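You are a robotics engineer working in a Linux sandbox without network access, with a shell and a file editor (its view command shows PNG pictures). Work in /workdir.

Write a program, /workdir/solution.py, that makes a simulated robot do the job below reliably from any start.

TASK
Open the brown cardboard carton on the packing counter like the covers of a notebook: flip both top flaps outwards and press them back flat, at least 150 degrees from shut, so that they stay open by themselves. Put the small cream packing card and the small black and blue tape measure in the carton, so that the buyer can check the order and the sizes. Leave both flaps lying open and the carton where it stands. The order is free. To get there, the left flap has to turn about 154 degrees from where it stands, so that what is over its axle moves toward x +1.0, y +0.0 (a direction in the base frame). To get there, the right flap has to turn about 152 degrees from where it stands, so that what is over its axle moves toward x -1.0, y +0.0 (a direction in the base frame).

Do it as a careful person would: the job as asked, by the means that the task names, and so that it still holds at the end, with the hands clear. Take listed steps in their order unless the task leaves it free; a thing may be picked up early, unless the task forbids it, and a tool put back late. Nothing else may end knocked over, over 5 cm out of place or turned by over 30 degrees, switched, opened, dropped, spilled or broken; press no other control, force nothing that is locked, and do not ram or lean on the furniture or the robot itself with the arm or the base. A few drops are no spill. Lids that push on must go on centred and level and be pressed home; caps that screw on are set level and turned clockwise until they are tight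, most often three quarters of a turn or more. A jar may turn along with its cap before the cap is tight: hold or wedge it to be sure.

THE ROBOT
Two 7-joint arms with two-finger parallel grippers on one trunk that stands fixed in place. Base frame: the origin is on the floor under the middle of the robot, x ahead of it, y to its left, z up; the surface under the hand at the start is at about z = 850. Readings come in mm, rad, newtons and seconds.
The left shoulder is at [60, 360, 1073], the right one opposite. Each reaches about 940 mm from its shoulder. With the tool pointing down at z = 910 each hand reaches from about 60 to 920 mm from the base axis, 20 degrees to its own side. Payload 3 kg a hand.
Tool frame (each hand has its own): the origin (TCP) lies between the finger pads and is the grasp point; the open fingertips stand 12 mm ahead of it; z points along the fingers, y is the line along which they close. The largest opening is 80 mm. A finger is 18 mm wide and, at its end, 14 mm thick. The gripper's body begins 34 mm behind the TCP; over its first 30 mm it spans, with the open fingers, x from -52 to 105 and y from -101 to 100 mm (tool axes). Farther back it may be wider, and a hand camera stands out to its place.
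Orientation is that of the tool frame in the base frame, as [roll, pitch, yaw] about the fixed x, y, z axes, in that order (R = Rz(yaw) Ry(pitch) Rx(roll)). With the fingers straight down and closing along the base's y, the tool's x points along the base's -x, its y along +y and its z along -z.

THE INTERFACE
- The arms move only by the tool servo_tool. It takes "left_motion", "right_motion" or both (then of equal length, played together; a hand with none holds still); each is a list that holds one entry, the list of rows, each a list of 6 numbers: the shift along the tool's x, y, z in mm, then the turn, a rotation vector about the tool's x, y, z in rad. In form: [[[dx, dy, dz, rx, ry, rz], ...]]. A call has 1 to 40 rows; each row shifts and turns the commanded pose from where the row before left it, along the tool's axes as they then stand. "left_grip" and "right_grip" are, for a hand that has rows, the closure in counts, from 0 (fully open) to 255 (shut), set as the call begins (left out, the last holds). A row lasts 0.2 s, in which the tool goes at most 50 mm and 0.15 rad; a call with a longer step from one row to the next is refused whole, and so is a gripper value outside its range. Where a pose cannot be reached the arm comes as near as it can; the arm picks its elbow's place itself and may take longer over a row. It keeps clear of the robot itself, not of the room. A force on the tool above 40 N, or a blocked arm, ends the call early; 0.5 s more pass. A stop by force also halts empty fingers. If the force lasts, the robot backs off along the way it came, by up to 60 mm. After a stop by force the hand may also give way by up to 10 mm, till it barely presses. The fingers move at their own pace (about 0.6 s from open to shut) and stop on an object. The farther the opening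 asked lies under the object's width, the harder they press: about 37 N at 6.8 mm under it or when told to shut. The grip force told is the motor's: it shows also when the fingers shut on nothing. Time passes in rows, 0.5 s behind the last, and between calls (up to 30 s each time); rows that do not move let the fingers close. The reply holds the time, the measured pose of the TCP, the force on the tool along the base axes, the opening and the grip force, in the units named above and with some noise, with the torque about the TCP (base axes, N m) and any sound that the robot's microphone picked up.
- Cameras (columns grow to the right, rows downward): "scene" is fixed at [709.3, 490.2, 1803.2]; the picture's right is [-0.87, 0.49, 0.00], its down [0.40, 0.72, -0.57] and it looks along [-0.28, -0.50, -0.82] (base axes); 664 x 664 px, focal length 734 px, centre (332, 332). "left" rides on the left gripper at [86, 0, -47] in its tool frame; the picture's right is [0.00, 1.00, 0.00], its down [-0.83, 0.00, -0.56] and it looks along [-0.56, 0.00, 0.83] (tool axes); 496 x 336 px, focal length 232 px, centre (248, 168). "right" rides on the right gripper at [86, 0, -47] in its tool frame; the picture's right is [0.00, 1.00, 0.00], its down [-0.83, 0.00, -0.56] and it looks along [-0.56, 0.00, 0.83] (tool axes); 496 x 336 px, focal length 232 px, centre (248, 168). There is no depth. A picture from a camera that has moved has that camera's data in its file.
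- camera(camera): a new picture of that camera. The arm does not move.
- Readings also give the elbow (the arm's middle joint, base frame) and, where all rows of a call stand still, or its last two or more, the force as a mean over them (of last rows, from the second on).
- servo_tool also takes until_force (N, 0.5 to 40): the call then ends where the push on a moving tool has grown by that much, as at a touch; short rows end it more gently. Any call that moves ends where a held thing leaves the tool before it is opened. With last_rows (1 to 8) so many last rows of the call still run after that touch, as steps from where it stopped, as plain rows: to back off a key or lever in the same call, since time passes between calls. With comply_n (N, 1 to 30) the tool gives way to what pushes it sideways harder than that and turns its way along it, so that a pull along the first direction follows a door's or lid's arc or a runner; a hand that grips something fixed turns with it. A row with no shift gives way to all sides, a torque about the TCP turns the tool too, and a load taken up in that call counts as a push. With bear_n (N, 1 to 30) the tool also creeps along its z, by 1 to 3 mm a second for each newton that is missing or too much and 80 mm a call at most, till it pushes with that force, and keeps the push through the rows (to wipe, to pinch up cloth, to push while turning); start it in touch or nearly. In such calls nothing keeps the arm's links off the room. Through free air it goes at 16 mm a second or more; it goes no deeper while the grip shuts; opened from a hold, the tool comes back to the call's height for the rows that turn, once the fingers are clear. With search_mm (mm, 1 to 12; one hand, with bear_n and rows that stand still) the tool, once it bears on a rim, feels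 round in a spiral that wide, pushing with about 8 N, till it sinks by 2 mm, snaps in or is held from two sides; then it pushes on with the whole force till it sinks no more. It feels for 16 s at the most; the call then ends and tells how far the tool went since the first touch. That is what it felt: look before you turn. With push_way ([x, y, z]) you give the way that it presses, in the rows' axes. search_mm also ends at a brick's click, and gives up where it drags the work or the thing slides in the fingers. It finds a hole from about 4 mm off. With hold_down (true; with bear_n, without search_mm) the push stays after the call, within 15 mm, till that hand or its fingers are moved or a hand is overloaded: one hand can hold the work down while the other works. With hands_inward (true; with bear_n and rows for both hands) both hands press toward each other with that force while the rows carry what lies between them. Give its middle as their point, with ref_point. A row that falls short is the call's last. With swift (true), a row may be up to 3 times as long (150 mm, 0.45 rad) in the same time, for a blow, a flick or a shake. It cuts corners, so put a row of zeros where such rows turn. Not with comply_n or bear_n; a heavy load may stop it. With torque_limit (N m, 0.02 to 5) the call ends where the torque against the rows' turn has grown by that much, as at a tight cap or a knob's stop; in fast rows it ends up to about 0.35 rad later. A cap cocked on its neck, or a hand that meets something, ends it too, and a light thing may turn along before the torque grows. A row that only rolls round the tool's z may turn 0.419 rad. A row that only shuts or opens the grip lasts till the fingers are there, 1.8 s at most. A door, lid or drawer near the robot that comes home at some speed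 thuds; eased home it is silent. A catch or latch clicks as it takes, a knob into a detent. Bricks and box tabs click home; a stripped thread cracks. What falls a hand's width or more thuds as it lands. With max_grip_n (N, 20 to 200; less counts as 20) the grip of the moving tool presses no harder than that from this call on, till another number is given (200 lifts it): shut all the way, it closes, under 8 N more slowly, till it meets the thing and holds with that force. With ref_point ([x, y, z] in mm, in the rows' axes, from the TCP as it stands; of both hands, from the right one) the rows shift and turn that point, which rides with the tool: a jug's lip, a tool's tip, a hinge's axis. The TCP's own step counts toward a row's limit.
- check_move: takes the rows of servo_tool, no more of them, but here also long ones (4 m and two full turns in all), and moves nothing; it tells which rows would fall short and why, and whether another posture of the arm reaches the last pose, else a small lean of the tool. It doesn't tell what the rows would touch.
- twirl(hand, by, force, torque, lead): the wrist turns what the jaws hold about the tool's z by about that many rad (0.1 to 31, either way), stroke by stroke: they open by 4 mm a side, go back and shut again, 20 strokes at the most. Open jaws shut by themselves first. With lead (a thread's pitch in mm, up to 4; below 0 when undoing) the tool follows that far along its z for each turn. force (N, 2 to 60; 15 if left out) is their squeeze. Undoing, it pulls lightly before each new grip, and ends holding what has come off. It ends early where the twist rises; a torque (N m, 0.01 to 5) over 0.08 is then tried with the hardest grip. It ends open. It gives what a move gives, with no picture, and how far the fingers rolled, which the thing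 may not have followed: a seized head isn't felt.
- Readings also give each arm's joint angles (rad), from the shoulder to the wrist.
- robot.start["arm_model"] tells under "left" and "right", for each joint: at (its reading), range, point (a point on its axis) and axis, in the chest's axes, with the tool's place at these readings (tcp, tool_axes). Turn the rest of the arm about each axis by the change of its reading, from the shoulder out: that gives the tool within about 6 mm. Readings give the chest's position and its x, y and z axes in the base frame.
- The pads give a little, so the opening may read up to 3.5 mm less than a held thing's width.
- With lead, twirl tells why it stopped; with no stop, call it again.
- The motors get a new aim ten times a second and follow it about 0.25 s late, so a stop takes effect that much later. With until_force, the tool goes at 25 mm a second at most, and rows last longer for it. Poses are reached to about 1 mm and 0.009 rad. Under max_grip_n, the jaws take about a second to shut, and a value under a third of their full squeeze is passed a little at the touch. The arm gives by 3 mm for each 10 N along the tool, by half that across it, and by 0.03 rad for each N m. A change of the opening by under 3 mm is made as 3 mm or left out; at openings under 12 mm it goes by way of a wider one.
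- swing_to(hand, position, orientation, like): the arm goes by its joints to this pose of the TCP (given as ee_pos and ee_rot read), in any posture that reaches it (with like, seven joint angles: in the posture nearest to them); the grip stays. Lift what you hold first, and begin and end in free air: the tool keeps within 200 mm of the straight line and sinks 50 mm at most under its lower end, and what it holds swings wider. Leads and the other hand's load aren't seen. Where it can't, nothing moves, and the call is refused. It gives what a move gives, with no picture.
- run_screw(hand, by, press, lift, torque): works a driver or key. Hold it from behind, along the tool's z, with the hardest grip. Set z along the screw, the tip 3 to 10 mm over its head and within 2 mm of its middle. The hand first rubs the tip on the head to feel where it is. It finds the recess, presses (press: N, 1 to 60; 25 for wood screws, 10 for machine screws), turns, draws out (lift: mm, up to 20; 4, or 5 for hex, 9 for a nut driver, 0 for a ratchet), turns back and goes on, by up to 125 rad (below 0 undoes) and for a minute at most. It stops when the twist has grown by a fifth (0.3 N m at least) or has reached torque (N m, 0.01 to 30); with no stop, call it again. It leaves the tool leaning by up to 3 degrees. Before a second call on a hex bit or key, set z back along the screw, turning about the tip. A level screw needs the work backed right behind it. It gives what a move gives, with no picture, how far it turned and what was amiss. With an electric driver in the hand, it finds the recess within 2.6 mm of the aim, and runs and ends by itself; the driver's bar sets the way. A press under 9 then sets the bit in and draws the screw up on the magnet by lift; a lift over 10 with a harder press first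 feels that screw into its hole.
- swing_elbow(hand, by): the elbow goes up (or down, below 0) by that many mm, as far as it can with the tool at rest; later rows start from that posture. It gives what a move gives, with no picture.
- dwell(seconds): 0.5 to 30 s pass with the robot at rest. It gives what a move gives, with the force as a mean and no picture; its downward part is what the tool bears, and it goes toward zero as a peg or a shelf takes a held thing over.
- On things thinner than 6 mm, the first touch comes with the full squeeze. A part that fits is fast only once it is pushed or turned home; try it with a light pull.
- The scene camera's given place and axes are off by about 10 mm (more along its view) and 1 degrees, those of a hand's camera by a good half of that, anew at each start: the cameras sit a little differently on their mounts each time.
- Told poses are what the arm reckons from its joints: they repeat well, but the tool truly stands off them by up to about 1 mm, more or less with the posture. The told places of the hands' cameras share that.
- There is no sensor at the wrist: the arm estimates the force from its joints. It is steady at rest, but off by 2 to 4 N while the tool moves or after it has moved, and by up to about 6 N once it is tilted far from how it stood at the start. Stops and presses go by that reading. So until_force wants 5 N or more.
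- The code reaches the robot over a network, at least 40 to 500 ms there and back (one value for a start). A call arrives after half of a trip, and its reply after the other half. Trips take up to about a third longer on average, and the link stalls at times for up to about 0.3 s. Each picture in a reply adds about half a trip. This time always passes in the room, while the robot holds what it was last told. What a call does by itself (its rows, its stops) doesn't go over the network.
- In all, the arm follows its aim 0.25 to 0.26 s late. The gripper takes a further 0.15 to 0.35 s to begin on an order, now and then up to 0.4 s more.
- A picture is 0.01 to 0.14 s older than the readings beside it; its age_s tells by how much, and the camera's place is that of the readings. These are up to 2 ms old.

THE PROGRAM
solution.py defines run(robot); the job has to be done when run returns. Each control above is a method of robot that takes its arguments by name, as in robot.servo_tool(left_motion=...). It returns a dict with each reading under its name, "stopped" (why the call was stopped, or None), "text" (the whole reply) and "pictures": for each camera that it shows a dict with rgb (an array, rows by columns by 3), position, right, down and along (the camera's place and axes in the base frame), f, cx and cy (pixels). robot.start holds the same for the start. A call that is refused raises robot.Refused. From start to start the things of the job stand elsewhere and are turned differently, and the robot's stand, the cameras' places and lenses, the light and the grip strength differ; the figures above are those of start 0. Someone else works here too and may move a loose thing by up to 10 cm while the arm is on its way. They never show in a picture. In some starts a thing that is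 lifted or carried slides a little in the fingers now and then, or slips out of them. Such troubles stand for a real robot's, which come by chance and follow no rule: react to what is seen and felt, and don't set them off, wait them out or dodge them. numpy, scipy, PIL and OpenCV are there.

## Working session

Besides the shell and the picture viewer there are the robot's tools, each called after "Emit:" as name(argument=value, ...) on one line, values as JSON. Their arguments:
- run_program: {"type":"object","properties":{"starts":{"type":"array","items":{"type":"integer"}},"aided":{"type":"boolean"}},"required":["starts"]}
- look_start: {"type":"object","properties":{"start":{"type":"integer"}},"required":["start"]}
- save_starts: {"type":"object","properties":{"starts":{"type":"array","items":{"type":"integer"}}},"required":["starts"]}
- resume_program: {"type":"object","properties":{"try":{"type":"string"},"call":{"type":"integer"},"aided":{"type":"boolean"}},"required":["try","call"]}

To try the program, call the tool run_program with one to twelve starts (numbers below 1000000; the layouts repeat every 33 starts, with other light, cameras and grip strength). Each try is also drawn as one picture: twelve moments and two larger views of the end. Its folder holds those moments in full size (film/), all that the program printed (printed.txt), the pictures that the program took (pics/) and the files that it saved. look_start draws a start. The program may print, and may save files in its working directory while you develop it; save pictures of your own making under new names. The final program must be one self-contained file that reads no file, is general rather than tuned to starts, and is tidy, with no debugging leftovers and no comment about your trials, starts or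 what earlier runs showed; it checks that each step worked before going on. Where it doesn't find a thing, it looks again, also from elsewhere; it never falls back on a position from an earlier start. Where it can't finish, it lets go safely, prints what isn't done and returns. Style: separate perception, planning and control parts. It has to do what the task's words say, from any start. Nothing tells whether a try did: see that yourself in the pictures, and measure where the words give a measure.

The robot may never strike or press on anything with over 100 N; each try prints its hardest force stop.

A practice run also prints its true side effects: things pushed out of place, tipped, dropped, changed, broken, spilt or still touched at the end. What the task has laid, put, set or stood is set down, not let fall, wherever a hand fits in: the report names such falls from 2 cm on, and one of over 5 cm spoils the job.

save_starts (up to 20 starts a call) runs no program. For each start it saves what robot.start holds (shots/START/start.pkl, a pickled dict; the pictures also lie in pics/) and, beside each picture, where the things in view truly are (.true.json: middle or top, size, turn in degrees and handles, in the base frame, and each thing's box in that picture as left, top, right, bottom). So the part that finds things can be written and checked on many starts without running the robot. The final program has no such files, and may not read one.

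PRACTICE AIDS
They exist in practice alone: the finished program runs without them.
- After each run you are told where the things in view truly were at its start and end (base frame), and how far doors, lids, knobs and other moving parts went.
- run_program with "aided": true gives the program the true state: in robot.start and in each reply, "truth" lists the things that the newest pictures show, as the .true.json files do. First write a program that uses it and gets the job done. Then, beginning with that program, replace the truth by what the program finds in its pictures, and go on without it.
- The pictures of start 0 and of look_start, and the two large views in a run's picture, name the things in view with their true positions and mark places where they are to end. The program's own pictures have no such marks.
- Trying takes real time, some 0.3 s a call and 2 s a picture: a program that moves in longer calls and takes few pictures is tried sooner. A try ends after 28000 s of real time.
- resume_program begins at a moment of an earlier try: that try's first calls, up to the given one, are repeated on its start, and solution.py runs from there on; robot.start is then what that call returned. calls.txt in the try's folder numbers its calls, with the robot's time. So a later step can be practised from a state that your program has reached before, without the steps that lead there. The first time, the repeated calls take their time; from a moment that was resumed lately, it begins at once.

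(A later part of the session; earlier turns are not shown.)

```bash
cd /workdir; md5sum solution.py; wc -l solution.py; ls
```

```text
26ae8f719bce3e5c093b13c052396817  solution.py
2078 solution.py
dev
pics
runs
shots
solution.py
start0
```

Emit:
run_program(starts=[446,447,449,450,452,454,455,457,459,460,461])

```text
start 446: the program ran to its end; ended at 318 s after 164 calls; force stops 0; side effects: none; picture: runs/095_start446/film.png
truly, at the start (base frame, mm): left flap middle [635.0, 102.0, 952.0], turned to 10.8 degrees (shut 0.0, open 170.0); right flap middle [591.0, -14.0, 954.0], turned to 12.9 degrees (shut 0.0, open 170.0); packing card middle [510.0, -420.0, 850.0], turned -90.0 degrees; unsealed red-marked Brivenn t-shirt carton middle [613.0, 44.0, 895.0], turned -110.0 degrees; tape measure middle [602.0, 289.0, 883.0], turned -87.0 degrees; rubber stamp middle [680.0, -330.0, 889.0], turned -90.0 degrees; bagged t-shirt middle [614.0, 42.0, 917.0]
truly, at the end (base frame, mm): left flap middle [672.0, 210.0, 955.0], turned to 166.1 degrees (shut 0.0, open 170.0); right flap middle [555.0, -119.0, 952.0], turned to 168.4 degrees (shut 0.0, open 170.0); packing card middle [466.0, 78.0, 890.0], turned 70.0 degrees; unsealed red-marked Brivenn t-shirt carton middle [614.0, 46.0, 895.0], turned -110.0 degrees; tape measure middle [768.0, -8.0, 887.0], turned -110.0 degrees
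truly, parts that move: left flap turns from 0 (shut) to 170 (open) degrees: 10.8 at the start, 2.6 to 166.1 on the way, 166.1 at the end; right flap turns from 0 (shut) to 170 (open) degrees: 12.9 at the start, 12.9 to 168.4 on the way, 168.4 at the end; top packing counter drawer slides from 0 (shut) to 488 (open) mm: 0 at the start, 0 to 0 on the way, 0 at the end; cash box key turns from 0 (shut) to 90 (open) degrees: 0 at the start, 0 to 0 on the way, 0 at the end; cash box lid turns from 0 (shut) to 105 (open) degrees: -0 at the start, -0 to -0 on the way, -0 at the end
Done.

start 447: the program ran to its end; ended at 259 s after 136 calls; force stops 0; side effects: none; picture: runs/095_start447/film.png
truly, at the start (base frame, mm): left flap middle [673.0, 3.0, 952.0], turned to 10.8 degrees (shut 0.0, open 170.0); right flap middle [549.0, 9.0, 954.0], turned to 12.9 degrees (shut 0.0, open 170.0); packing card middle [460.0, -420.0, 850.0], turned -90.0 degrees; unsealed red-marked Brivenn t-shirt carton middle [611.0, 6.0, 895.0], turned 177.0 degrees; tape measure middle [704.0, 320.0, 883.0], turned -60.0 degrees; rubber stamp middle [630.0, -330.0, 889.0], turned -90.0 degrees; bagged t-shirt middle [609.0, 4.0, 917.0]; lid middle [850.0, 100.0, 1060.0], turned -90.0 degrees; bagged t-shirt middle [610.0, 7.0, 892.0]
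truly, at the end (base frame, mm): left flap middle [782.0, -6.0, 951.0], turned to 170.0 degrees (shut 0.0, open 170.0); right flap middle [433.0, 19.0, 954.0], turned to 166.7 degrees (shut 0.0, open 170.0); packing card middle [601.0, -159.0, 888.0], turned -4.0 degrees; unsealed red-marked Brivenn t-shirt carton middle [607.0, 6.0, 895.0], turned 176.0 degrees; tape measure middle [618.0, 170.0, 887.0], turned 176.0 degrees; rubber stamp middle [630.0, -330.0, 889.0], turned -90.0 degrees
truly, parts that move: left flap turns from 0 (shut) to 170 (open) degrees: 10.8 at the start, 10.8 to 170 on the way, 170 at the end; right flap turns from 0 (shut) to 170 (open) degrees: 12.9 at the start, -0 to 166.7 on the way, 166.7 at the end; cash box key turns from 0 (shut) to 90 (open) degrees: 0 at the start, 0 to 0 on the way, 0 at the end; cash box lid turns from 0 (shut) to 105 (open) degrees: -0 at the start, -0 to -0 on the way, -0 at the end; top packing counter drawer slides from 0 (shut) to 488 (open) mm: 0 at the start, 0 to 0 on the way, 0 at the end
Done.

start 449: the program ran to its end; ended at 235 s after 133 calls; force stops 0; side effects: none; picture: runs/095_start449/film.png
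truly, at the start (base frame, mm): left flap middle [572.0, 121.0, 952.0], turned to 10.8 degrees (shut 0.0, open 170.0); right flap middle [453.0, 85.0, 954.0], turned to 12.9 degrees (shut 0.0, open 170.0); packing card middle [410.0, -370.0, 850.0], turned -90.0 degrees; unsealed red-marked Brivenn t-shirt carton middle [513.0, 103.0, 895.0], turned -163.0 degrees; tape measure middle [530.0, 385.0, 883.0], turned 165.0 degrees; lid middle [800.0, 150.0, 1060.0], turned -90.0 degrees; bagged t-shirt middle [512.0, 100.0, 917.0]; bagged t-shirt middle [512.0, 103.0, 892.0]
truly, at the end (base frame, mm): left flap middle [681.0, 153.0, 955.0], turned to 166.2 degrees (shut 0.0, open 170.0); right flap middle [346.0, 53.0, 953.0], turned to 168.0 degrees (shut 0.0, open 170.0); packing card middle [551.0, -48.0, 892.0], turned 18.0 degrees; unsealed red-marked Brivenn t-shirt carton middle [514.0, 103.0, 895.0], turned -163.0 degrees; tape measure middle [467.0, 258.0, 887.0], turned 17.0 degrees
truly, parts that move: left flap turns from 0 (shut) to 170 (open) degrees: 10.8 at the start, 3 to 166.2 on the way, 166.2 at the end; right flap turns from 0 (shut) to 170 (open) degrees: 12.9 at the start, 12.9 to 168 on the way, 168 at the end; cash box key turns from 0 (shut) to 90 (open) degrees: 0 at the start, 0 to 0 on the way, 0 at the end; cash box lid turns from 0 (shut) to 105 (open) degrees: -0 at the start, -0 to -0 on the way, -0 at the end; iron heat dial turns from 0 (shut) to 270 (open) degrees: 0 at the start, 0 to 0 on the way, 0 at the end; top packing counter drawer slides from 0 (shut) to 488 (open) mm: 0 at the start, 0 to 0 on the way, 0 at the end
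put the card in: the card is not where it was
Done.

start 450: the program ran to its end; ended at 267 s after 137 calls; force stops 0; side effects: none; picture: runs/095_start450/film.png
truly, at the start (base frame, mm): left flap middle [621.0, 97.0, 952.0], turned to 10.8 degrees (shut 0.0, open 170.0); right flap middle [502.0, 60.0, 954.0], turned to 12.9 degrees (shut 0.0, open 170.0); packing card middle [410.0, -320.0, 850.0], turned -90.0 degrees; unsealed red-marked Brivenn t-shirt carton middle [562.0, 78.0, 895.0], turned -163.0 degrees; tape measure middle [440.0, 402.0, 883.0], turned -117.0 degrees; lid middle [800.0, 200.0, 1060.0], turned -90.0 degrees; bagged t-shirt middle [561.0, 76.0, 917.0]; water bottle middle [800.0, 200.0, 956.0], turned -90.0 degrees; bagged t-shirt middle [561.0, 79.0, 892.0]; rubber stamp middle [580.0, -230.0, 889.0], turned -90.0 degrees; tumbler middle [800.0, 320.0, 896.0], turned -90.0 degrees; iron plug middle [885.0, 540.0, 1050.0], turned -90.0 degrees; bagged t-shirt middle [561.0, 81.0, 867.0]; pen pot middle [810.0, 460.0, 899.0], turned -90.0 degrees
truly, at the end (base frame, mm): left flap middle [726.0, 129.0, 954.0], turned to 166.9 degrees (shut 0.0, open 170.0); right flap middle [392.0, 27.0, 954.0], turned to 167.2 degrees (shut 0.0, open 170.0); packing card middle [603.0, -81.0, 888.0], turned 17.0 degrees; unsealed red-marked Brivenn t-shirt carton middle [559.0, 78.0, 895.0], turned -163.0 degrees; tape measure middle [510.0, 233.0, 887.0], turned -163.0 degrees; rubber stamp middle [580.0, -230.0, 889.0], turned -90.0 degrees; lid middle [800.0, 200.0, 1060.0], turned -90.0 degrees
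truly, parts that move: left flap turns from 0 (shut) to 170 (open) degrees: 10.8 at the start, 3.3 to 166.9 on the way, 166.9 at the end; right flap turns from 0 (shut) to 170 (open) degrees: 12.9 at the start, 12.9 to 167.2 on the way, 167.2 at the end; cash box key turns from 0 (shut) to 90 (open) degrees: 0 at the start, 0 to 0 on the way, 0 at the end; cash box lid turns from 0 (shut) to 105 (open) degrees: -0 at the start, -0 to -0 on the way, -0 at the end; top packing counter drawer slides from 0 (shut) to 488 (open) mm: 0 at the start, 0 to 0 on the way, 0 at the end
open the far flap: the carton is not where it was
Done.

start 452: the program ran to its end; ended at 305 s after 204 calls; force stops 0; side effects: tape measure was dropped, not set down; tape measure was let fall 11 cm into its place; picture: runs/095_start452/film.png
truly, at the start (base frame, mm): left flap middle [727.0, -14.0, 952.0], turned to 10.8 degrees (shut 0.0, open 170.0); right flap middle [669.0, 95.0, 954.0], turned to 12.9 degrees (shut 0.0, open 170.0); packing card middle [610.0, -420.0, 850.0], turned -90.0 degrees; unsealed red-marked Brivenn t-shirt carton middle [698.0, 40.0, 895.0], turned 118.0 degrees; tape measure middle [807.0, 304.0, 883.0], turned -58.0 degrees; bagged t-shirt middle [695.0, 41.0, 917.0]; rubber stamp middle [780.0, -330.0, 889.0], turned -90.0 degrees; bagged t-shirt middle [698.0, 41.0, 892.0]
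truly, at the end (base frame, mm): left flap middle [781.0, -117.0, 951.0], turned to 169.5 degrees (shut 0.0, open 170.0); right flap middle [617.0, 193.0, 955.0], turned to 166.3 degrees (shut 0.0, open 170.0); packing card middle [555.0, -44.0, 888.0], turned -62.0 degrees; unsealed red-marked Brivenn t-shirt carton middle [698.0, 38.0, 895.0], turned 118.0 degrees; tape measure middle [808.0, 349.0, 866.0], turned -97.0 degrees
truly, parts that move: left flap turns from 0 (shut) to 170 (open) degrees: 10.8 at the start, 10.8 to 169.5 on the way, 169.5 at the end; right flap turns from 0 (shut) to 170 (open) degrees: 12.9 at the start, -0 to 166.3 on the way, 166.3 at the end; top packing counter drawer slides from 0 (shut) to 488 (open) mm: 0 at the start, 0 to 0 on the way, 0 at the end; cash box key turns from 0 (shut) to 90 (open) degrees: 0 at the start, 0 to 0 on the way, 0 at the end; iron heat dial turns from 0 (shut) to 270 (open) degrees: 0 at the start, 0 to 0 on the way, 0 at the end; cash box lid turns from 0 (shut) to 105 (open) degrees: -0 at the start, -0 to -0 on the way, -0 at the end
put the tape measure in: it has slipped out of the fingers
put the tape measure in: stopped in row 6 (left hand): the force on the tool changed by as much as was asked; the commanded pose now lies on the row's line, as far along as the tool got
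put the tape measure in: stopped in row 6 (left hand): the force on the tool changed by as much as was asked; the commanded pose now lies on the row's line, as far along as the tool got
put the tape measure in: stopped in row 6 (left hand): the force on the tool changed by as much as was asked; the commanded pose now lies on the row's line, as far along as the tool got
put the card in: the card is not where it was
put the tape measure in: there is no room for the hand, or no arm reaches
put the tape measure in: there is no room for the hand, or no arm reaches
put the tape measure in: there is no room for the hand, or no arm reaches
put the tape measure in: there is no room for the hand, or no arm reaches
put the tape measure in: there is no room for the hand, or no arm reaches
put the tape measure in: there is no room for the hand, or no arm reaches
put the tape measure in: there is no room for the hand, or no arm reaches
put the tape measure in: there is no room for the hand, or no arm reaches
Not done: put the tape measure in

start 454: the program ran to its end; ended at 226 s after 118 calls; force stops 0; side effects: none; picture: runs/095_start454/film.png
truly, at the start (base frame, mm): left flap middle [723.0, 21.0, 952.0], turned to 10.8 degrees (shut 0.0, open 170.0); right flap middle [689.0, -98.0, 954.0], turned to 12.9 degrees (shut 0.0, open 170.0); packing card middle [610.0, -420.0, 850.0], turned -90.0 degrees; unsealed red-marked Brivenn t-shirt carton middle [706.0, -38.0, 895.0], turned -106.0 degrees; tape measure middle [813.0, 322.0, 883.0], turned 135.0 degrees; bagged t-shirt middle [707.0, -40.0, 917.0]
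truly, at the end (base frame, mm): left flap middle [755.0, 132.0, 954.0], turned to 166.5 degrees (shut 0.0, open 170.0); right flap middle [657.0, -204.0, 953.0], turned to 167.8 degrees (shut 0.0, open 170.0); packing card middle [841.0, -107.0, 890.0], turned -107.0 degrees; unsealed red-marked Brivenn t-shirt carton middle [706.0, -36.0, 895.0], turned -106.0 degrees; tape measure middle [552.0, 11.0, 887.0], turned -106.0 degrees
truly, parts that move: left flap turns from 0 (shut) to 170 (open) degrees: 10.8 at the start, 3.1 to 166.5 on the way, 166.5 at the end; right flap turns from 0 (shut) to 170 (open) degrees: 12.9 at the start, 12.9 to 167.8 on the way, 167.8 at the end; top packing counter drawer slides from 0 (shut) to 488 (open) mm: 0 at the start, 0 to 0 on the way, 0 at the end; iron heat dial turns from 0 (shut) to 270 (open) degrees: 0 at the start, 0 to 0 on the way, 0 at the end; cash box key turns from 0 (shut) to 90 (open) degrees: 0 at the start, 0 to 0 on the way, 0 at the end; cash box lid turns from 0 (shut) to 105 (open) degrees: -0 at the start, -0 to -0 on the way, -0 at the end
Done.

start 455: the program ran to its end; ended at 228 s after 118 calls; force stops 0; side effects: none; picture: runs/095_start455/film.png
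truly, at the start (base frame, mm): left flap middle [532.0, 100.0, 952.0], turned to 10.8 degrees (shut 0.0, open 170.0); right flap middle [408.0, 100.0, 954.0], turned to 12.9 degrees (shut 0.0, open 170.0); packing card middle [360.0, -320.0, 850.0], turned -90.0 degrees; unsealed red-marked Brivenn t-shirt carton middle [470.0, 100.0, 895.0], turned -180.0 degrees; tape measure middle [424.0, 371.0, 883.0], turned 163.0 degrees; bagged t-shirt middle [468.0, 98.0, 917.0]; lid middle [750.0, 200.0, 1060.0], turned -90.0 degrees; bagged t-shirt middle [469.0, 101.0, 892.0]; rubber stamp middle [530.0, -230.0, 889.0], turned -90.0 degrees; bagged t-shirt middle [470.0, 103.0, 867.0]; iron plug middle [835.0, 540.0, 1050.0], turned -90.0 degrees; water bottle middle [750.0, 200.0, 956.0], turned -90.0 degrees; tumbler middle [750.0, 320.0, 896.0], turned -90.0 degrees; pen pot middle [760.0, 460.0, 899.0], turned -90.0 degrees; ink pad middle [710.0, -220.0, 858.0], turned -90.0 degrees; tape dispenser middle [760.0, -20.0, 886.0], turned -90.0 degrees
truly, at the end (base frame, mm): left flap middle [646.0, 100.0, 953.0], turned to 167.8 degrees (shut 0.0, open 170.0); right flap middle [296.0, 100.0, 951.0], turned to 169.4 degrees (shut 0.0, open 170.0); packing card middle [438.0, -66.0, 889.0], turned 0.0 degrees; unsealed red-marked Brivenn t-shirt carton middle [471.0, 100.0, 895.0], turned -180.0 degrees; tape measure middle [472.0, 263.0, 887.0], turned 180.0 degrees; rubber stamp middle [530.0, -230.0, 889.0], turned -90.0 degrees
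truly, parts that move: left flap turns from 0 (shut) to 170 (open) degrees: 10.8 at the start, 2.1 to 167.8 on the way, 167.8 at the end; right flap turns from 0 (shut) to 170 (open) degrees: 12.9 at the start, 12.9 to 169.4 on the way, 169.4 at the end; cash box key turns from 0 (shut) to 90 (open) degrees: 0 at the start, 0 to 0 on the way, 0 at the end; cash box lid turns from 0 (shut) to 105 (open) degrees: -0 at the start, -0 to -0 on the way, -0 at the end; top packing counter drawer slides from 0 (shut) to 488 (open) mm: 0 at the start, 0 to 0 on the way, 0 at the end
Done.

start 457: the program ran to its end; ended at 290 s after 149 calls; force stops 0; side effects: none; picture: runs/095_start457/film.png
truly, at the start (base frame, mm): left flap middle [630.0, 235.0, 952.0], turned to 10.8 degrees (shut 0.0, open 170.0); right flap middle [535.0, 155.0, 954.0], turned to 12.9 degrees (shut 0.0, open 170.0); packing card middle [460.0, -270.0, 850.0], turned -90.0 degrees; unsealed red-marked Brivenn t-shirt carton middle [583.0, 195.0, 895.0], turned -140.0 degrees; tape measure middle [453.0, 482.0, 883.0], turned -164.0 degrees; rubber stamp middle [630.0, -180.0, 889.0], turned -90.0 degrees; bagged t-shirt middle [583.0, 192.0, 917.0]; bagged t-shirt middle [582.0, 195.0, 892.0]; bagged t-shirt middle [581.0, 198.0, 867.0]; lid middle [850.0, 250.0, 1060.0], turned -90.0 degrees; ink pad middle [810.0, -170.0, 858.0], turned -90.0 degrees; tape dispenser middle [860.0, 30.0, 886.0], turned -90.0 degrees
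truly, at the end (base frame, mm): left flap middle [719.0, 308.0, 955.0], turned to 166.1 degrees (shut 0.0, open 170.0); right flap middle [450.0, 84.0, 951.0], turned to 169.7 degrees (shut 0.0, open 170.0); packing card middle [687.0, 67.0, 888.0], turned 40.0 degrees; unsealed red-marked Brivenn t-shirt carton middle [585.0, 197.0, 895.0], turned -140.0 degrees; tape measure middle [482.0, 320.0, 887.0], turned -142.0 degrees; rubber stamp middle [630.0, -180.0, 889.0], turned -90.0 degrees
truly, parts that move: left flap turns from 0 (shut) to 170 (open) degrees: 10.8 at the start, 2.4 to 166.1 on the way, 166.1 at the end; right flap turns from 0 (shut) to 170 (open) degrees: 12.9 at the start, 12.9 to 169.7 on the way, 169.7 at the end; cash box key turns from 0 (shut) to 90 (open) degrees: 0 at the start, 0 to 0 on the way, 0 at the end; cash box lid turns from 0 (shut) to 105 (open) degrees: -0 at the start, -0 to -0 on the way, -0 at the end; top packing counter drawer slides from 0 (shut) to 488 (open) mm: 0 at the start, 0 to 0 on the way, 0 at the end
Done.

start 459: the program ran to its end; ended at 383 s after 203 calls; force stops 0; side effects: none; picture: runs/095_start459/film.png
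truly, at the start (base frame, mm): left flap middle [691.0, -130.0, 952.0], turned to 10.8 degrees (shut 0.0, open 170.0); right flap middle [568.0, -114.0, 954.0], turned to 12.9 degrees (shut 0.0, open 170.0); packing card middle [510.0, -470.0, 850.0], turned -90.0 degrees; unsealed red-marked Brivenn t-shirt carton middle [630.0, -122.0, 895.0], turned 172.0 degrees; tape measure middle [635.0, 201.0, 883.0], turned -99.0 degrees; lid middle [900.0, 50.0, 1060.0], turned -90.0 degrees; water bottle middle [900.0, 50.0, 956.0], turned -90.0 degrees; tumbler middle [900.0, 170.0, 896.0], turned -90.0 degrees; iron plug middle [985.0, 390.0, 1050.0], turned -90.0 degrees; pen pot middle [910.0, 310.0, 899.0], turned -90.0 degrees; bagged t-shirt middle [628.0, -124.0, 917.0]; rubber stamp middle [680.0, -380.0, 889.0], turned -90.0 degrees; bagged t-shirt middle [629.0, -121.0, 892.0]
truly, at the end (base frame, mm): left flap middle [801.0, -148.0, 952.0], turned to 169.1 degrees (shut 0.0, open 170.0); right flap middle [455.0, -97.0, 954.0], turned to 166.4 degrees (shut 0.0, open 170.0); packing card middle [614.0, -287.0, 888.0], turned -8.0 degrees; unsealed red-marked Brivenn t-shirt carton middle [628.0, -122.0, 895.0], turned 172.0 degrees; tape measure middle [651.0, 39.0, 887.0], turned -8.0 degrees; rubber stamp middle [680.0, -380.0, 889.0], turned -90.0 degrees
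truly, parts that move: left flap turns from 0 (shut) to 170 (open) degrees: 10.8 at the start, 10.6 to 169.1 on the way, 169.1 at the end; right flap turns from 0 (shut) to 170 (open) degrees: 12.9 at the start, -0 to 166.4 on the way, 166.4 at the end; cash box key turns from 0 (shut) to 90 (open) degrees: 0 at the start, 0 to 0 on the way, 0 at the end; top packing counter drawer slides from 0 (shut) to 488 (open) mm: 0 at the start, 0 to 0 on the way, 0 at the end; cash box lid turns from 0 (shut) to 105 (open) degrees: -0 at the start, -0 to -0 on the way, -0 at the end
put the tape measure in: it has slipped out of the fingers
put the card in: the card is not where it was
Done.

start 460: the program ran to its end; ended at 238 s after 143 calls; force stops 0; side effects: none; picture: runs/095_start460/film.png
truly, at the start (base frame, mm): left flap middle [539.0, 109.0, 952.0], turned to 10.8 degrees (shut 0.0, open 170.0); right flap middle [457.0, 202.0, 954.0], turned to 12.9 degrees (shut 0.0, open 170.0); packing card middle [410.0, -270.0, 850.0], turned -90.0 degrees; unsealed red-marked Brivenn t-shirt carton middle [498.0, 155.0, 895.0], turned 131.0 degrees; tape measure middle [475.0, 489.0, 883.0], turned -156.0 degrees; bagged t-shirt middle [495.0, 155.0, 917.0]; lid middle [800.0, 250.0, 1060.0], turned -90.0 degrees; water bottle middle [800.0, 250.0, 956.0], turned -90.0 degrees; rubber stamp middle [580.0, -180.0, 889.0], turned -90.0 degrees; tumbler middle [800.0, 370.0, 896.0], turned -90.0 degrees
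truly, at the end (base frame, mm): left flap middle [611.0, 24.0, 953.0], turned to 168.2 degrees (shut 0.0, open 170.0); right flap middle [383.0, 289.0, 955.0], turned to 165.4 degrees (shut 0.0, open 170.0); packing card middle [351.0, 73.0, 888.0], turned -49.0 degrees; unsealed red-marked Brivenn t-shirt carton middle [497.0, 157.0, 895.0], turned 131.0 degrees; tape measure middle [620.0, 263.0, 887.0], turned 131.0 degrees
truly, parts that move: left flap turns from 0 (shut) to 170 (open) degrees: 10.8 at the start, 10.8 to 168.2 on the way, 168.2 at the end; right flap turns from 0 (shut) to 170 (open) degrees: 12.9 at the start, 1.2 to 165.4 on the way, 165.4 at the end; cash box key turns from 0 (shut) to 90 (open) degrees: 0 at the start, 0 to 0 on the way, 0 at the end; cash box lid turns from 0 (shut) to 105 (open) degrees: -0 at the start, -0 to -0 on the way, -0 at the end; top packing counter drawer slides from 0 (shut) to 488 (open) mm: 0 at the start, 0 to 0 on the way, 0 at the end
Done.

start 461: the program ran to its end; ended at 244 s after 131 calls; force stops 0; side effects: none; picture: runs/095_start461/film.png
truly, at the start (base frame, mm): left flap middle [532.0, 50.0, 952.0], turned to 10.8 degrees (shut 0.0, open 170.0); right flap middle [408.0, 50.0, 954.0], turned to 12.9 degrees (shut 0.0, open 170.0); packing card middle [360.0, -370.0, 850.0], turned -90.0 degrees; unsealed red-marked Brivenn t-shirt carton middle [470.0, 50.0, 895.0], turned -180.0 degrees; tape measure middle [455.0, 297.0, 883.0], turned -12.0 degrees; lid middle [750.0, 150.0, 1060.0], turned -90.0 degrees; iron plug middle [835.0, 490.0, 1050.0], turned -90.0 degrees; water bottle middle [750.0, 150.0, 956.0], turned -90.0 degrees; rubber stamp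 middle [530.0, -280.0, 889.0], turned -90.0 degrees; tumbler middle [750.0, 270.0, 896.0], turned -90.0 degrees; pen pot middle [760.0, 410.0, 899.0], turned -90.0 degrees; bagged t-shirt middle [468.0, 48.0, 917.0]; ink pad middle [710.0, -270.0, 858.0], turned -90.0 degrees; bagged t-shirt middle [469.0, 51.0, 892.0]; tape dispenser middle [760.0, -70.0, 886.0], turned -90.0 degrees; iron cord middle [774.0, 524.0, 901.0]
truly, at the end (base frame, mm): left flap middle [645.0, 50.0, 955.0], turned to 166.2 degrees (shut 0.0, open 170.0); right flap middle [296.0, 50.0, 953.0], turned to 167.3 degrees (shut 0.0, open 170.0); packing card middle [475.0, -115.0, 888.0], turned 0.0 degrees; unsealed red-marked Brivenn t-shirt carton middle [471.0, 50.0, 895.0], turned 180.0 degrees; tape measure middle [471.0, 209.0, 887.0], turned -178.0 degrees; rubber stamp middle [530.0, -280.0, 889.0], turned -90.0 degrees
truly, parts that move: left flap turns from 0 (shut) to 170 (open) degrees: 10.8 at the start, 2.1 to 166.2 on the way, 166.2 at the end; right flap turns from 0 (shut) to 170 (open) degrees: 12.9 at the start, 12.9 to 167.3 on the way, 167.3 at the end; cash box key turns from 0 (shut) to 90 (open) degrees: 0 at the start, 0 to 0 on the way, 0 at the end; cash box lid turns from 0 (shut) to 105 (open) degrees: -0 at the start, -0 to -0 on the way, -0 at the end; top packing counter drawer slides from 0 (shut) to 488 (open) mm: 0 at the start, 0 to 0 on the way, 0 at the end
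put the tape measure in: the tape is not where it was
Done.
```

View /workdir/runs/095_start452/film.png

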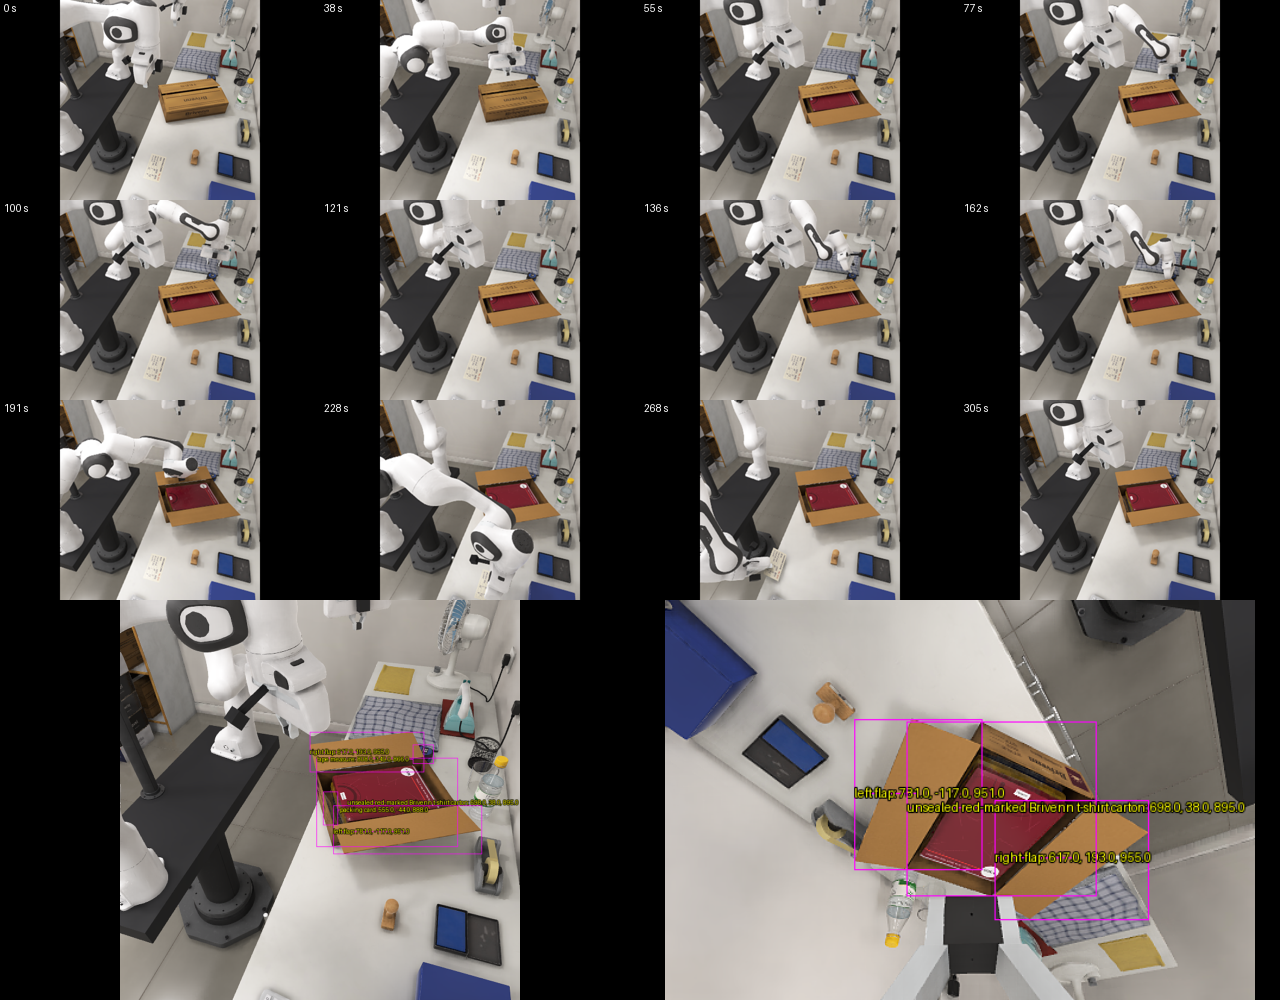

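```bash
cd /workdir; ls runs/095_start452 runs/095_start452/pics | head -120; cat runs/095_start452/calls.txt | cut -c1-200 | sed -n 1,210p; ls dev dev/src; wc -l dev/src/*; cat dev/mk.sh
```

```text
runs/095_start452:
calls.txt
film
film.png
pics
printed.txt
solution.py

runs/095_start452/pics:
000_left.json
000_left.png
000_right.json
000_right.png
000_scene.json
000_scene.png
002_left.json
002_left.png
003_right.json
003_right.png
005_left.json
005_left.png
006_right.json
006_right.png
009_left.json
009_left.png
010_right.json
010_right.png
012_left.json
012_left.png
013_right.json
013_right.png
015_left.json
015_left.png
016_right.json
016_right.png
020_right.json
020_right.png
024_right.json
024_right.png
037_left.json
037_left.png
038_right.json
038_right.png
043_left.json
043_left.png
048_left.json
048_left.png
058_left.json
058_left.png
059_right.json
059_right.png
063_left.json
063_left.png
067_left.json
067_left.png
077_left.json
077_left.png
078_right.json
078_right.png
082_left.json
082_left.png
092_left.json
092_left.png
094_right.json
094_right.png
098_left.json
098_left.png
101_left.json
101_left.png
111_left.json
111_left.png
112_right.json
112_right.png
115_right.json
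115_right.png
128_left.json
128_left.png
129_right.json
129_right.png
134_right.json
134_right.png
139_right.json
139_right.png
145_left.json
145_left.png
146_right.json
146_right.png
151_right.json
151_right.png
156_right.json
156_right.png
161_right.json
161_right.png
164_right.json
164_right.png
169_right.json
169_right.png
174_right.json
174_right.png
177_right.json
177_right.png
183_right.json
183_right.png
188_left.json
188_left.png
195_right.json
195_right.png
201_left.json
201_left.png
202_right.json
202_right.png
205_left.json
205_left.png
206_right.json
206_right.png
209_left.json
209_left.png
210_right.json
210_right.png
213_left.json
1 1.8 s servo_tool
2 1.9 s camera
3 2.1 s camera
4 4.0 s servo_tool
5 4.1 s camera
6 4.3 s camera
7 6.8 s servo_tool
8 6.9 s camera
9 7.1 s camera
10 9.0 s servo_tool
11 9.2 s camera
12 9.3 s camera
13 11.4 s servo_tool
14 11.6 s camera
15 11.8 s camera
16 33.2 s check_move
17 36.6 s servo_tool
18 36.7 s camera
19 37.4 s check_move
20 38.5 s servo_tool
21 38.6 s camera
22 39.0 s check_move
23 39.8 s servo_tool
24 41.0 s servo_tool
25 43.3 s servo_tool
26 44.5 s servo_tool
27 49.1 s servo_tool
28 50.3 s servo_tool
29 51.5 s servo_tool
30 51.6 s check_move
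31 55.1 s servo_tool
32 55.3 s camera
33 55.4 s camera
34 63.1 s check_move
35 66.9 s servo_tool
36 67.0 s camera
37 70.0 s check_move
38 70.8 s servo_tool
39 74.4 s servo_tool
40 74.5 s camera
41 77.1 s servo_tool
42 77.2 s check_move
43 79.0 s servo_tool
44 79.2 s check_move
45 80.9 s servo_tool
46 81.0 s check_move
47 84.6 s servo_tool
48 84.7 s camera
49 84.9 s camera
50 94.1 s check_move
51 98.1 s servo_tool
52 98.2 s camera
53 99.7 s check_move
54 103.5 s servo_tool
55 103.6 s camera
56 104.9 s check_move
57 105.9 s servo_tool
58 109.7 s servo_tool
59 111.7 s servo_tool
60 111.8 s check_move
61 115.3 s servo_tool
62 117.3 s servo_tool
63 117.4 s camera
64 117.6 s camera
65 121.2 s check_move
66 127.5 s servo_tool
67 127.6 s camera
68 128.8 s check_move
69 130.4 s servo_tool
70 134.3 s servo_tool
71 136.3 s servo_tool
72 136.4 s check_move
73 141.4 s servo_tool
74 143.4 s servo_tool
75 143.6 s camera
76 143.7 s camera
77 146.3 s check_move
78 152.2 s servo_tool
79 152.3 s camera
80 153.5 s check_move
81 155.3 s servo_tool
82 155.4 s camera
83 157.2 s check_move
84 158.0 s servo_tool
85 161.9 s servo_tool
86 163.9 s servo_tool
87 164.0 s check_move
88 169.0 s servo_tool
89 171.4 s servo_tool
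90 171.5 s camera
91 171.7 s camera
92 174.6 s check_move
93 179.6 s servo_tool
94 179.7 s camera
95 180.2 s check_move
96 181.1 s servo_tool
97 182.4 s servo_tool
98 184.4 s servo_tool
99 185.6 s servo_tool
100 190.4 s servo_tool
101 191.4 s servo_tool
102 192.8 s servo_tool
103 192.9 s check_move
104 197.9 s servo_tool
105 198.0 s camera
106 198.2 s camera
107 203.0 s check_move
108 203.3 s check_move
109 207.6 s servo_tool
110 207.7 s camera
111 208.3 s check_move
112 209.1 s servo_tool
113 210.5 s servo_tool
114 211.9 s servo_tool
115 212.0 s camera
116 214.3 s servo_tool
117 214.4 s check_move
118 217.8 s servo_tool
119 219.6 s servo_tool
120 219.7 s camera
121 219.9 s camera
122 223.6 s check_move
123 224.1 s check_move
124 228.1 s servo_tool
125 228.2 s camera
126 228.9 s check_move
127 229.7 s servo_tool
128 231.1 s servo_tool
129 232.5 s servo_tool
130 232.6 s camera
131 234.5 s servo_tool
132 240.7 s servo_tool
133 242.3 s servo_tool
134 242.4 s camera
135 242.8 s check_move
136 244.6 s servo_tool
137 244.7 s camera
138 244.9 s check_move
139 245.7 s servo_tool
140 247.2 s servo_tool
141 248.6 s servo_tool
142 248.7 s camera
143 250.6 s servo_tool
144 251.8 s servo_tool
145 253.5 s servo_tool
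146 253.6 s camera
147 253.9 s check_move
148 258.2 s servo_tool
149 258.3 s camera
150 263.4 s servo_tool
151 265.0 s servo_tool
152 266.8 s servo_tool
153 267.8 s servo_tool
154 267.9 s camera
155 269.7 s servo_tool
156 269.8 s check_move
157 275.6 s servo_tool
158 276.8 s servo_tool
159 276.9 s camera
160 277.9 s check_move
161 280.5 s servo_tool
162 285.5 s servo_tool
163 287.1 s servo_tool
164 289.1 s servo_tool
165 289.2 s camera
166 289.5 s check_move
167 291.3 s servo_tool
168 291.4 s check_move
169 295.6 s servo_tool
170 297.0 s servo_tool
171 297.1 s camera
172 297.3 s camera
173 298.0 s check_move
174 298.1 s check_move
175 298.2 s camera
176 298.4 s camera
177 298.9 s check_move
178 299.0 s check_move
179 299.1 s camera
180 299.3 s camera
181 299.8 s check_move
182 299.9 s check_move
183 300.0 s camera
184 300.2 s camera
185 300.9 s check_move
186 301.0 s check_move
187 301.1 s camera
188 301.3 s camera
189 301.9 s check_move
190 302.1 s check_move
191 302.2 s camera
192 302.4 s camera
193 303.0 s check_move
194 303.1 s check_move
195 303.2 s camera
196 303.5 s camera
197 304.0 s check_move
198 304.1 s check_move
199 304.2 s camera
200 304.4 s camera
201 304.8 s check_move
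202 304.9 s check_move
203 305.1 s camera
204 305.2 s camera
dev:
a.png
b.png
debug.py
e1.py
e10.py
e11.py
e12.py
e13.py
e14.py
e15.py
e2.py
e3.py
e4.py
e5.py
e6.py
e7.py
e8.py
e9.py
fk.py
k1.py
kin.py
lib.py
ls.py
m0.png
m12.png
m24.png
m36.png
mk.sh
mx.sh
old
rp.py
scan.py
src
sub.py
summ.py
t1.py
t10.py
t11.py
t12.py
t13.py
t14.py
t15.py
t2.py
t20.py
t21.py
t22.py
t23.py
t24.py
t25.py
t26.py
t27.py
t28.py
t29.py
t3.py
t30.py
t31.py
t32.py
t33.py
t34.py
t35.py
t36.py
t37.py
t38.py
t39.py
t4.py
t40.py
t41.py
t42.py
t43.py
t44.py
t45.py
t46.py
t47.py
t48.py
t49.py
t5.py
t50.py
t51.py
t52.py
t53.py
t54.py
t55.py
t56.py
t57.py
t58.py
t6.py
t60.py
t61.py
t62.py
t7.py
t70.py
t71.py
t72.pkl
t72.py
t73.py
t74.py
t8.py
t9.py
tl.sh
topple.py
toy
vis.py
x0.py
x1.py
x2.py
xl.py
z411.png
z425.png

dev/src:
00_head.py
10_view.py
11_things.py
12_room.py
20_plan.py
30_control.py
40_job.py
   347 dev/src/00_head.py
   156 dev/src/10_view.py
   375 dev/src/11_things.py
    97 dev/src/12_room.py
   605 dev/src/20_plan.py
   122 dev/src/30_control.py
   376 dev/src/40_job.py
  2078 total
cd /workdir; cat dev/src/*.py > solution.py; [ "$1" = clean ] || cat dev/debug.py >> solution.py; python3 -c "import ast;ast.parse(open('solution.py').read())"; wc -l solution.py
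```

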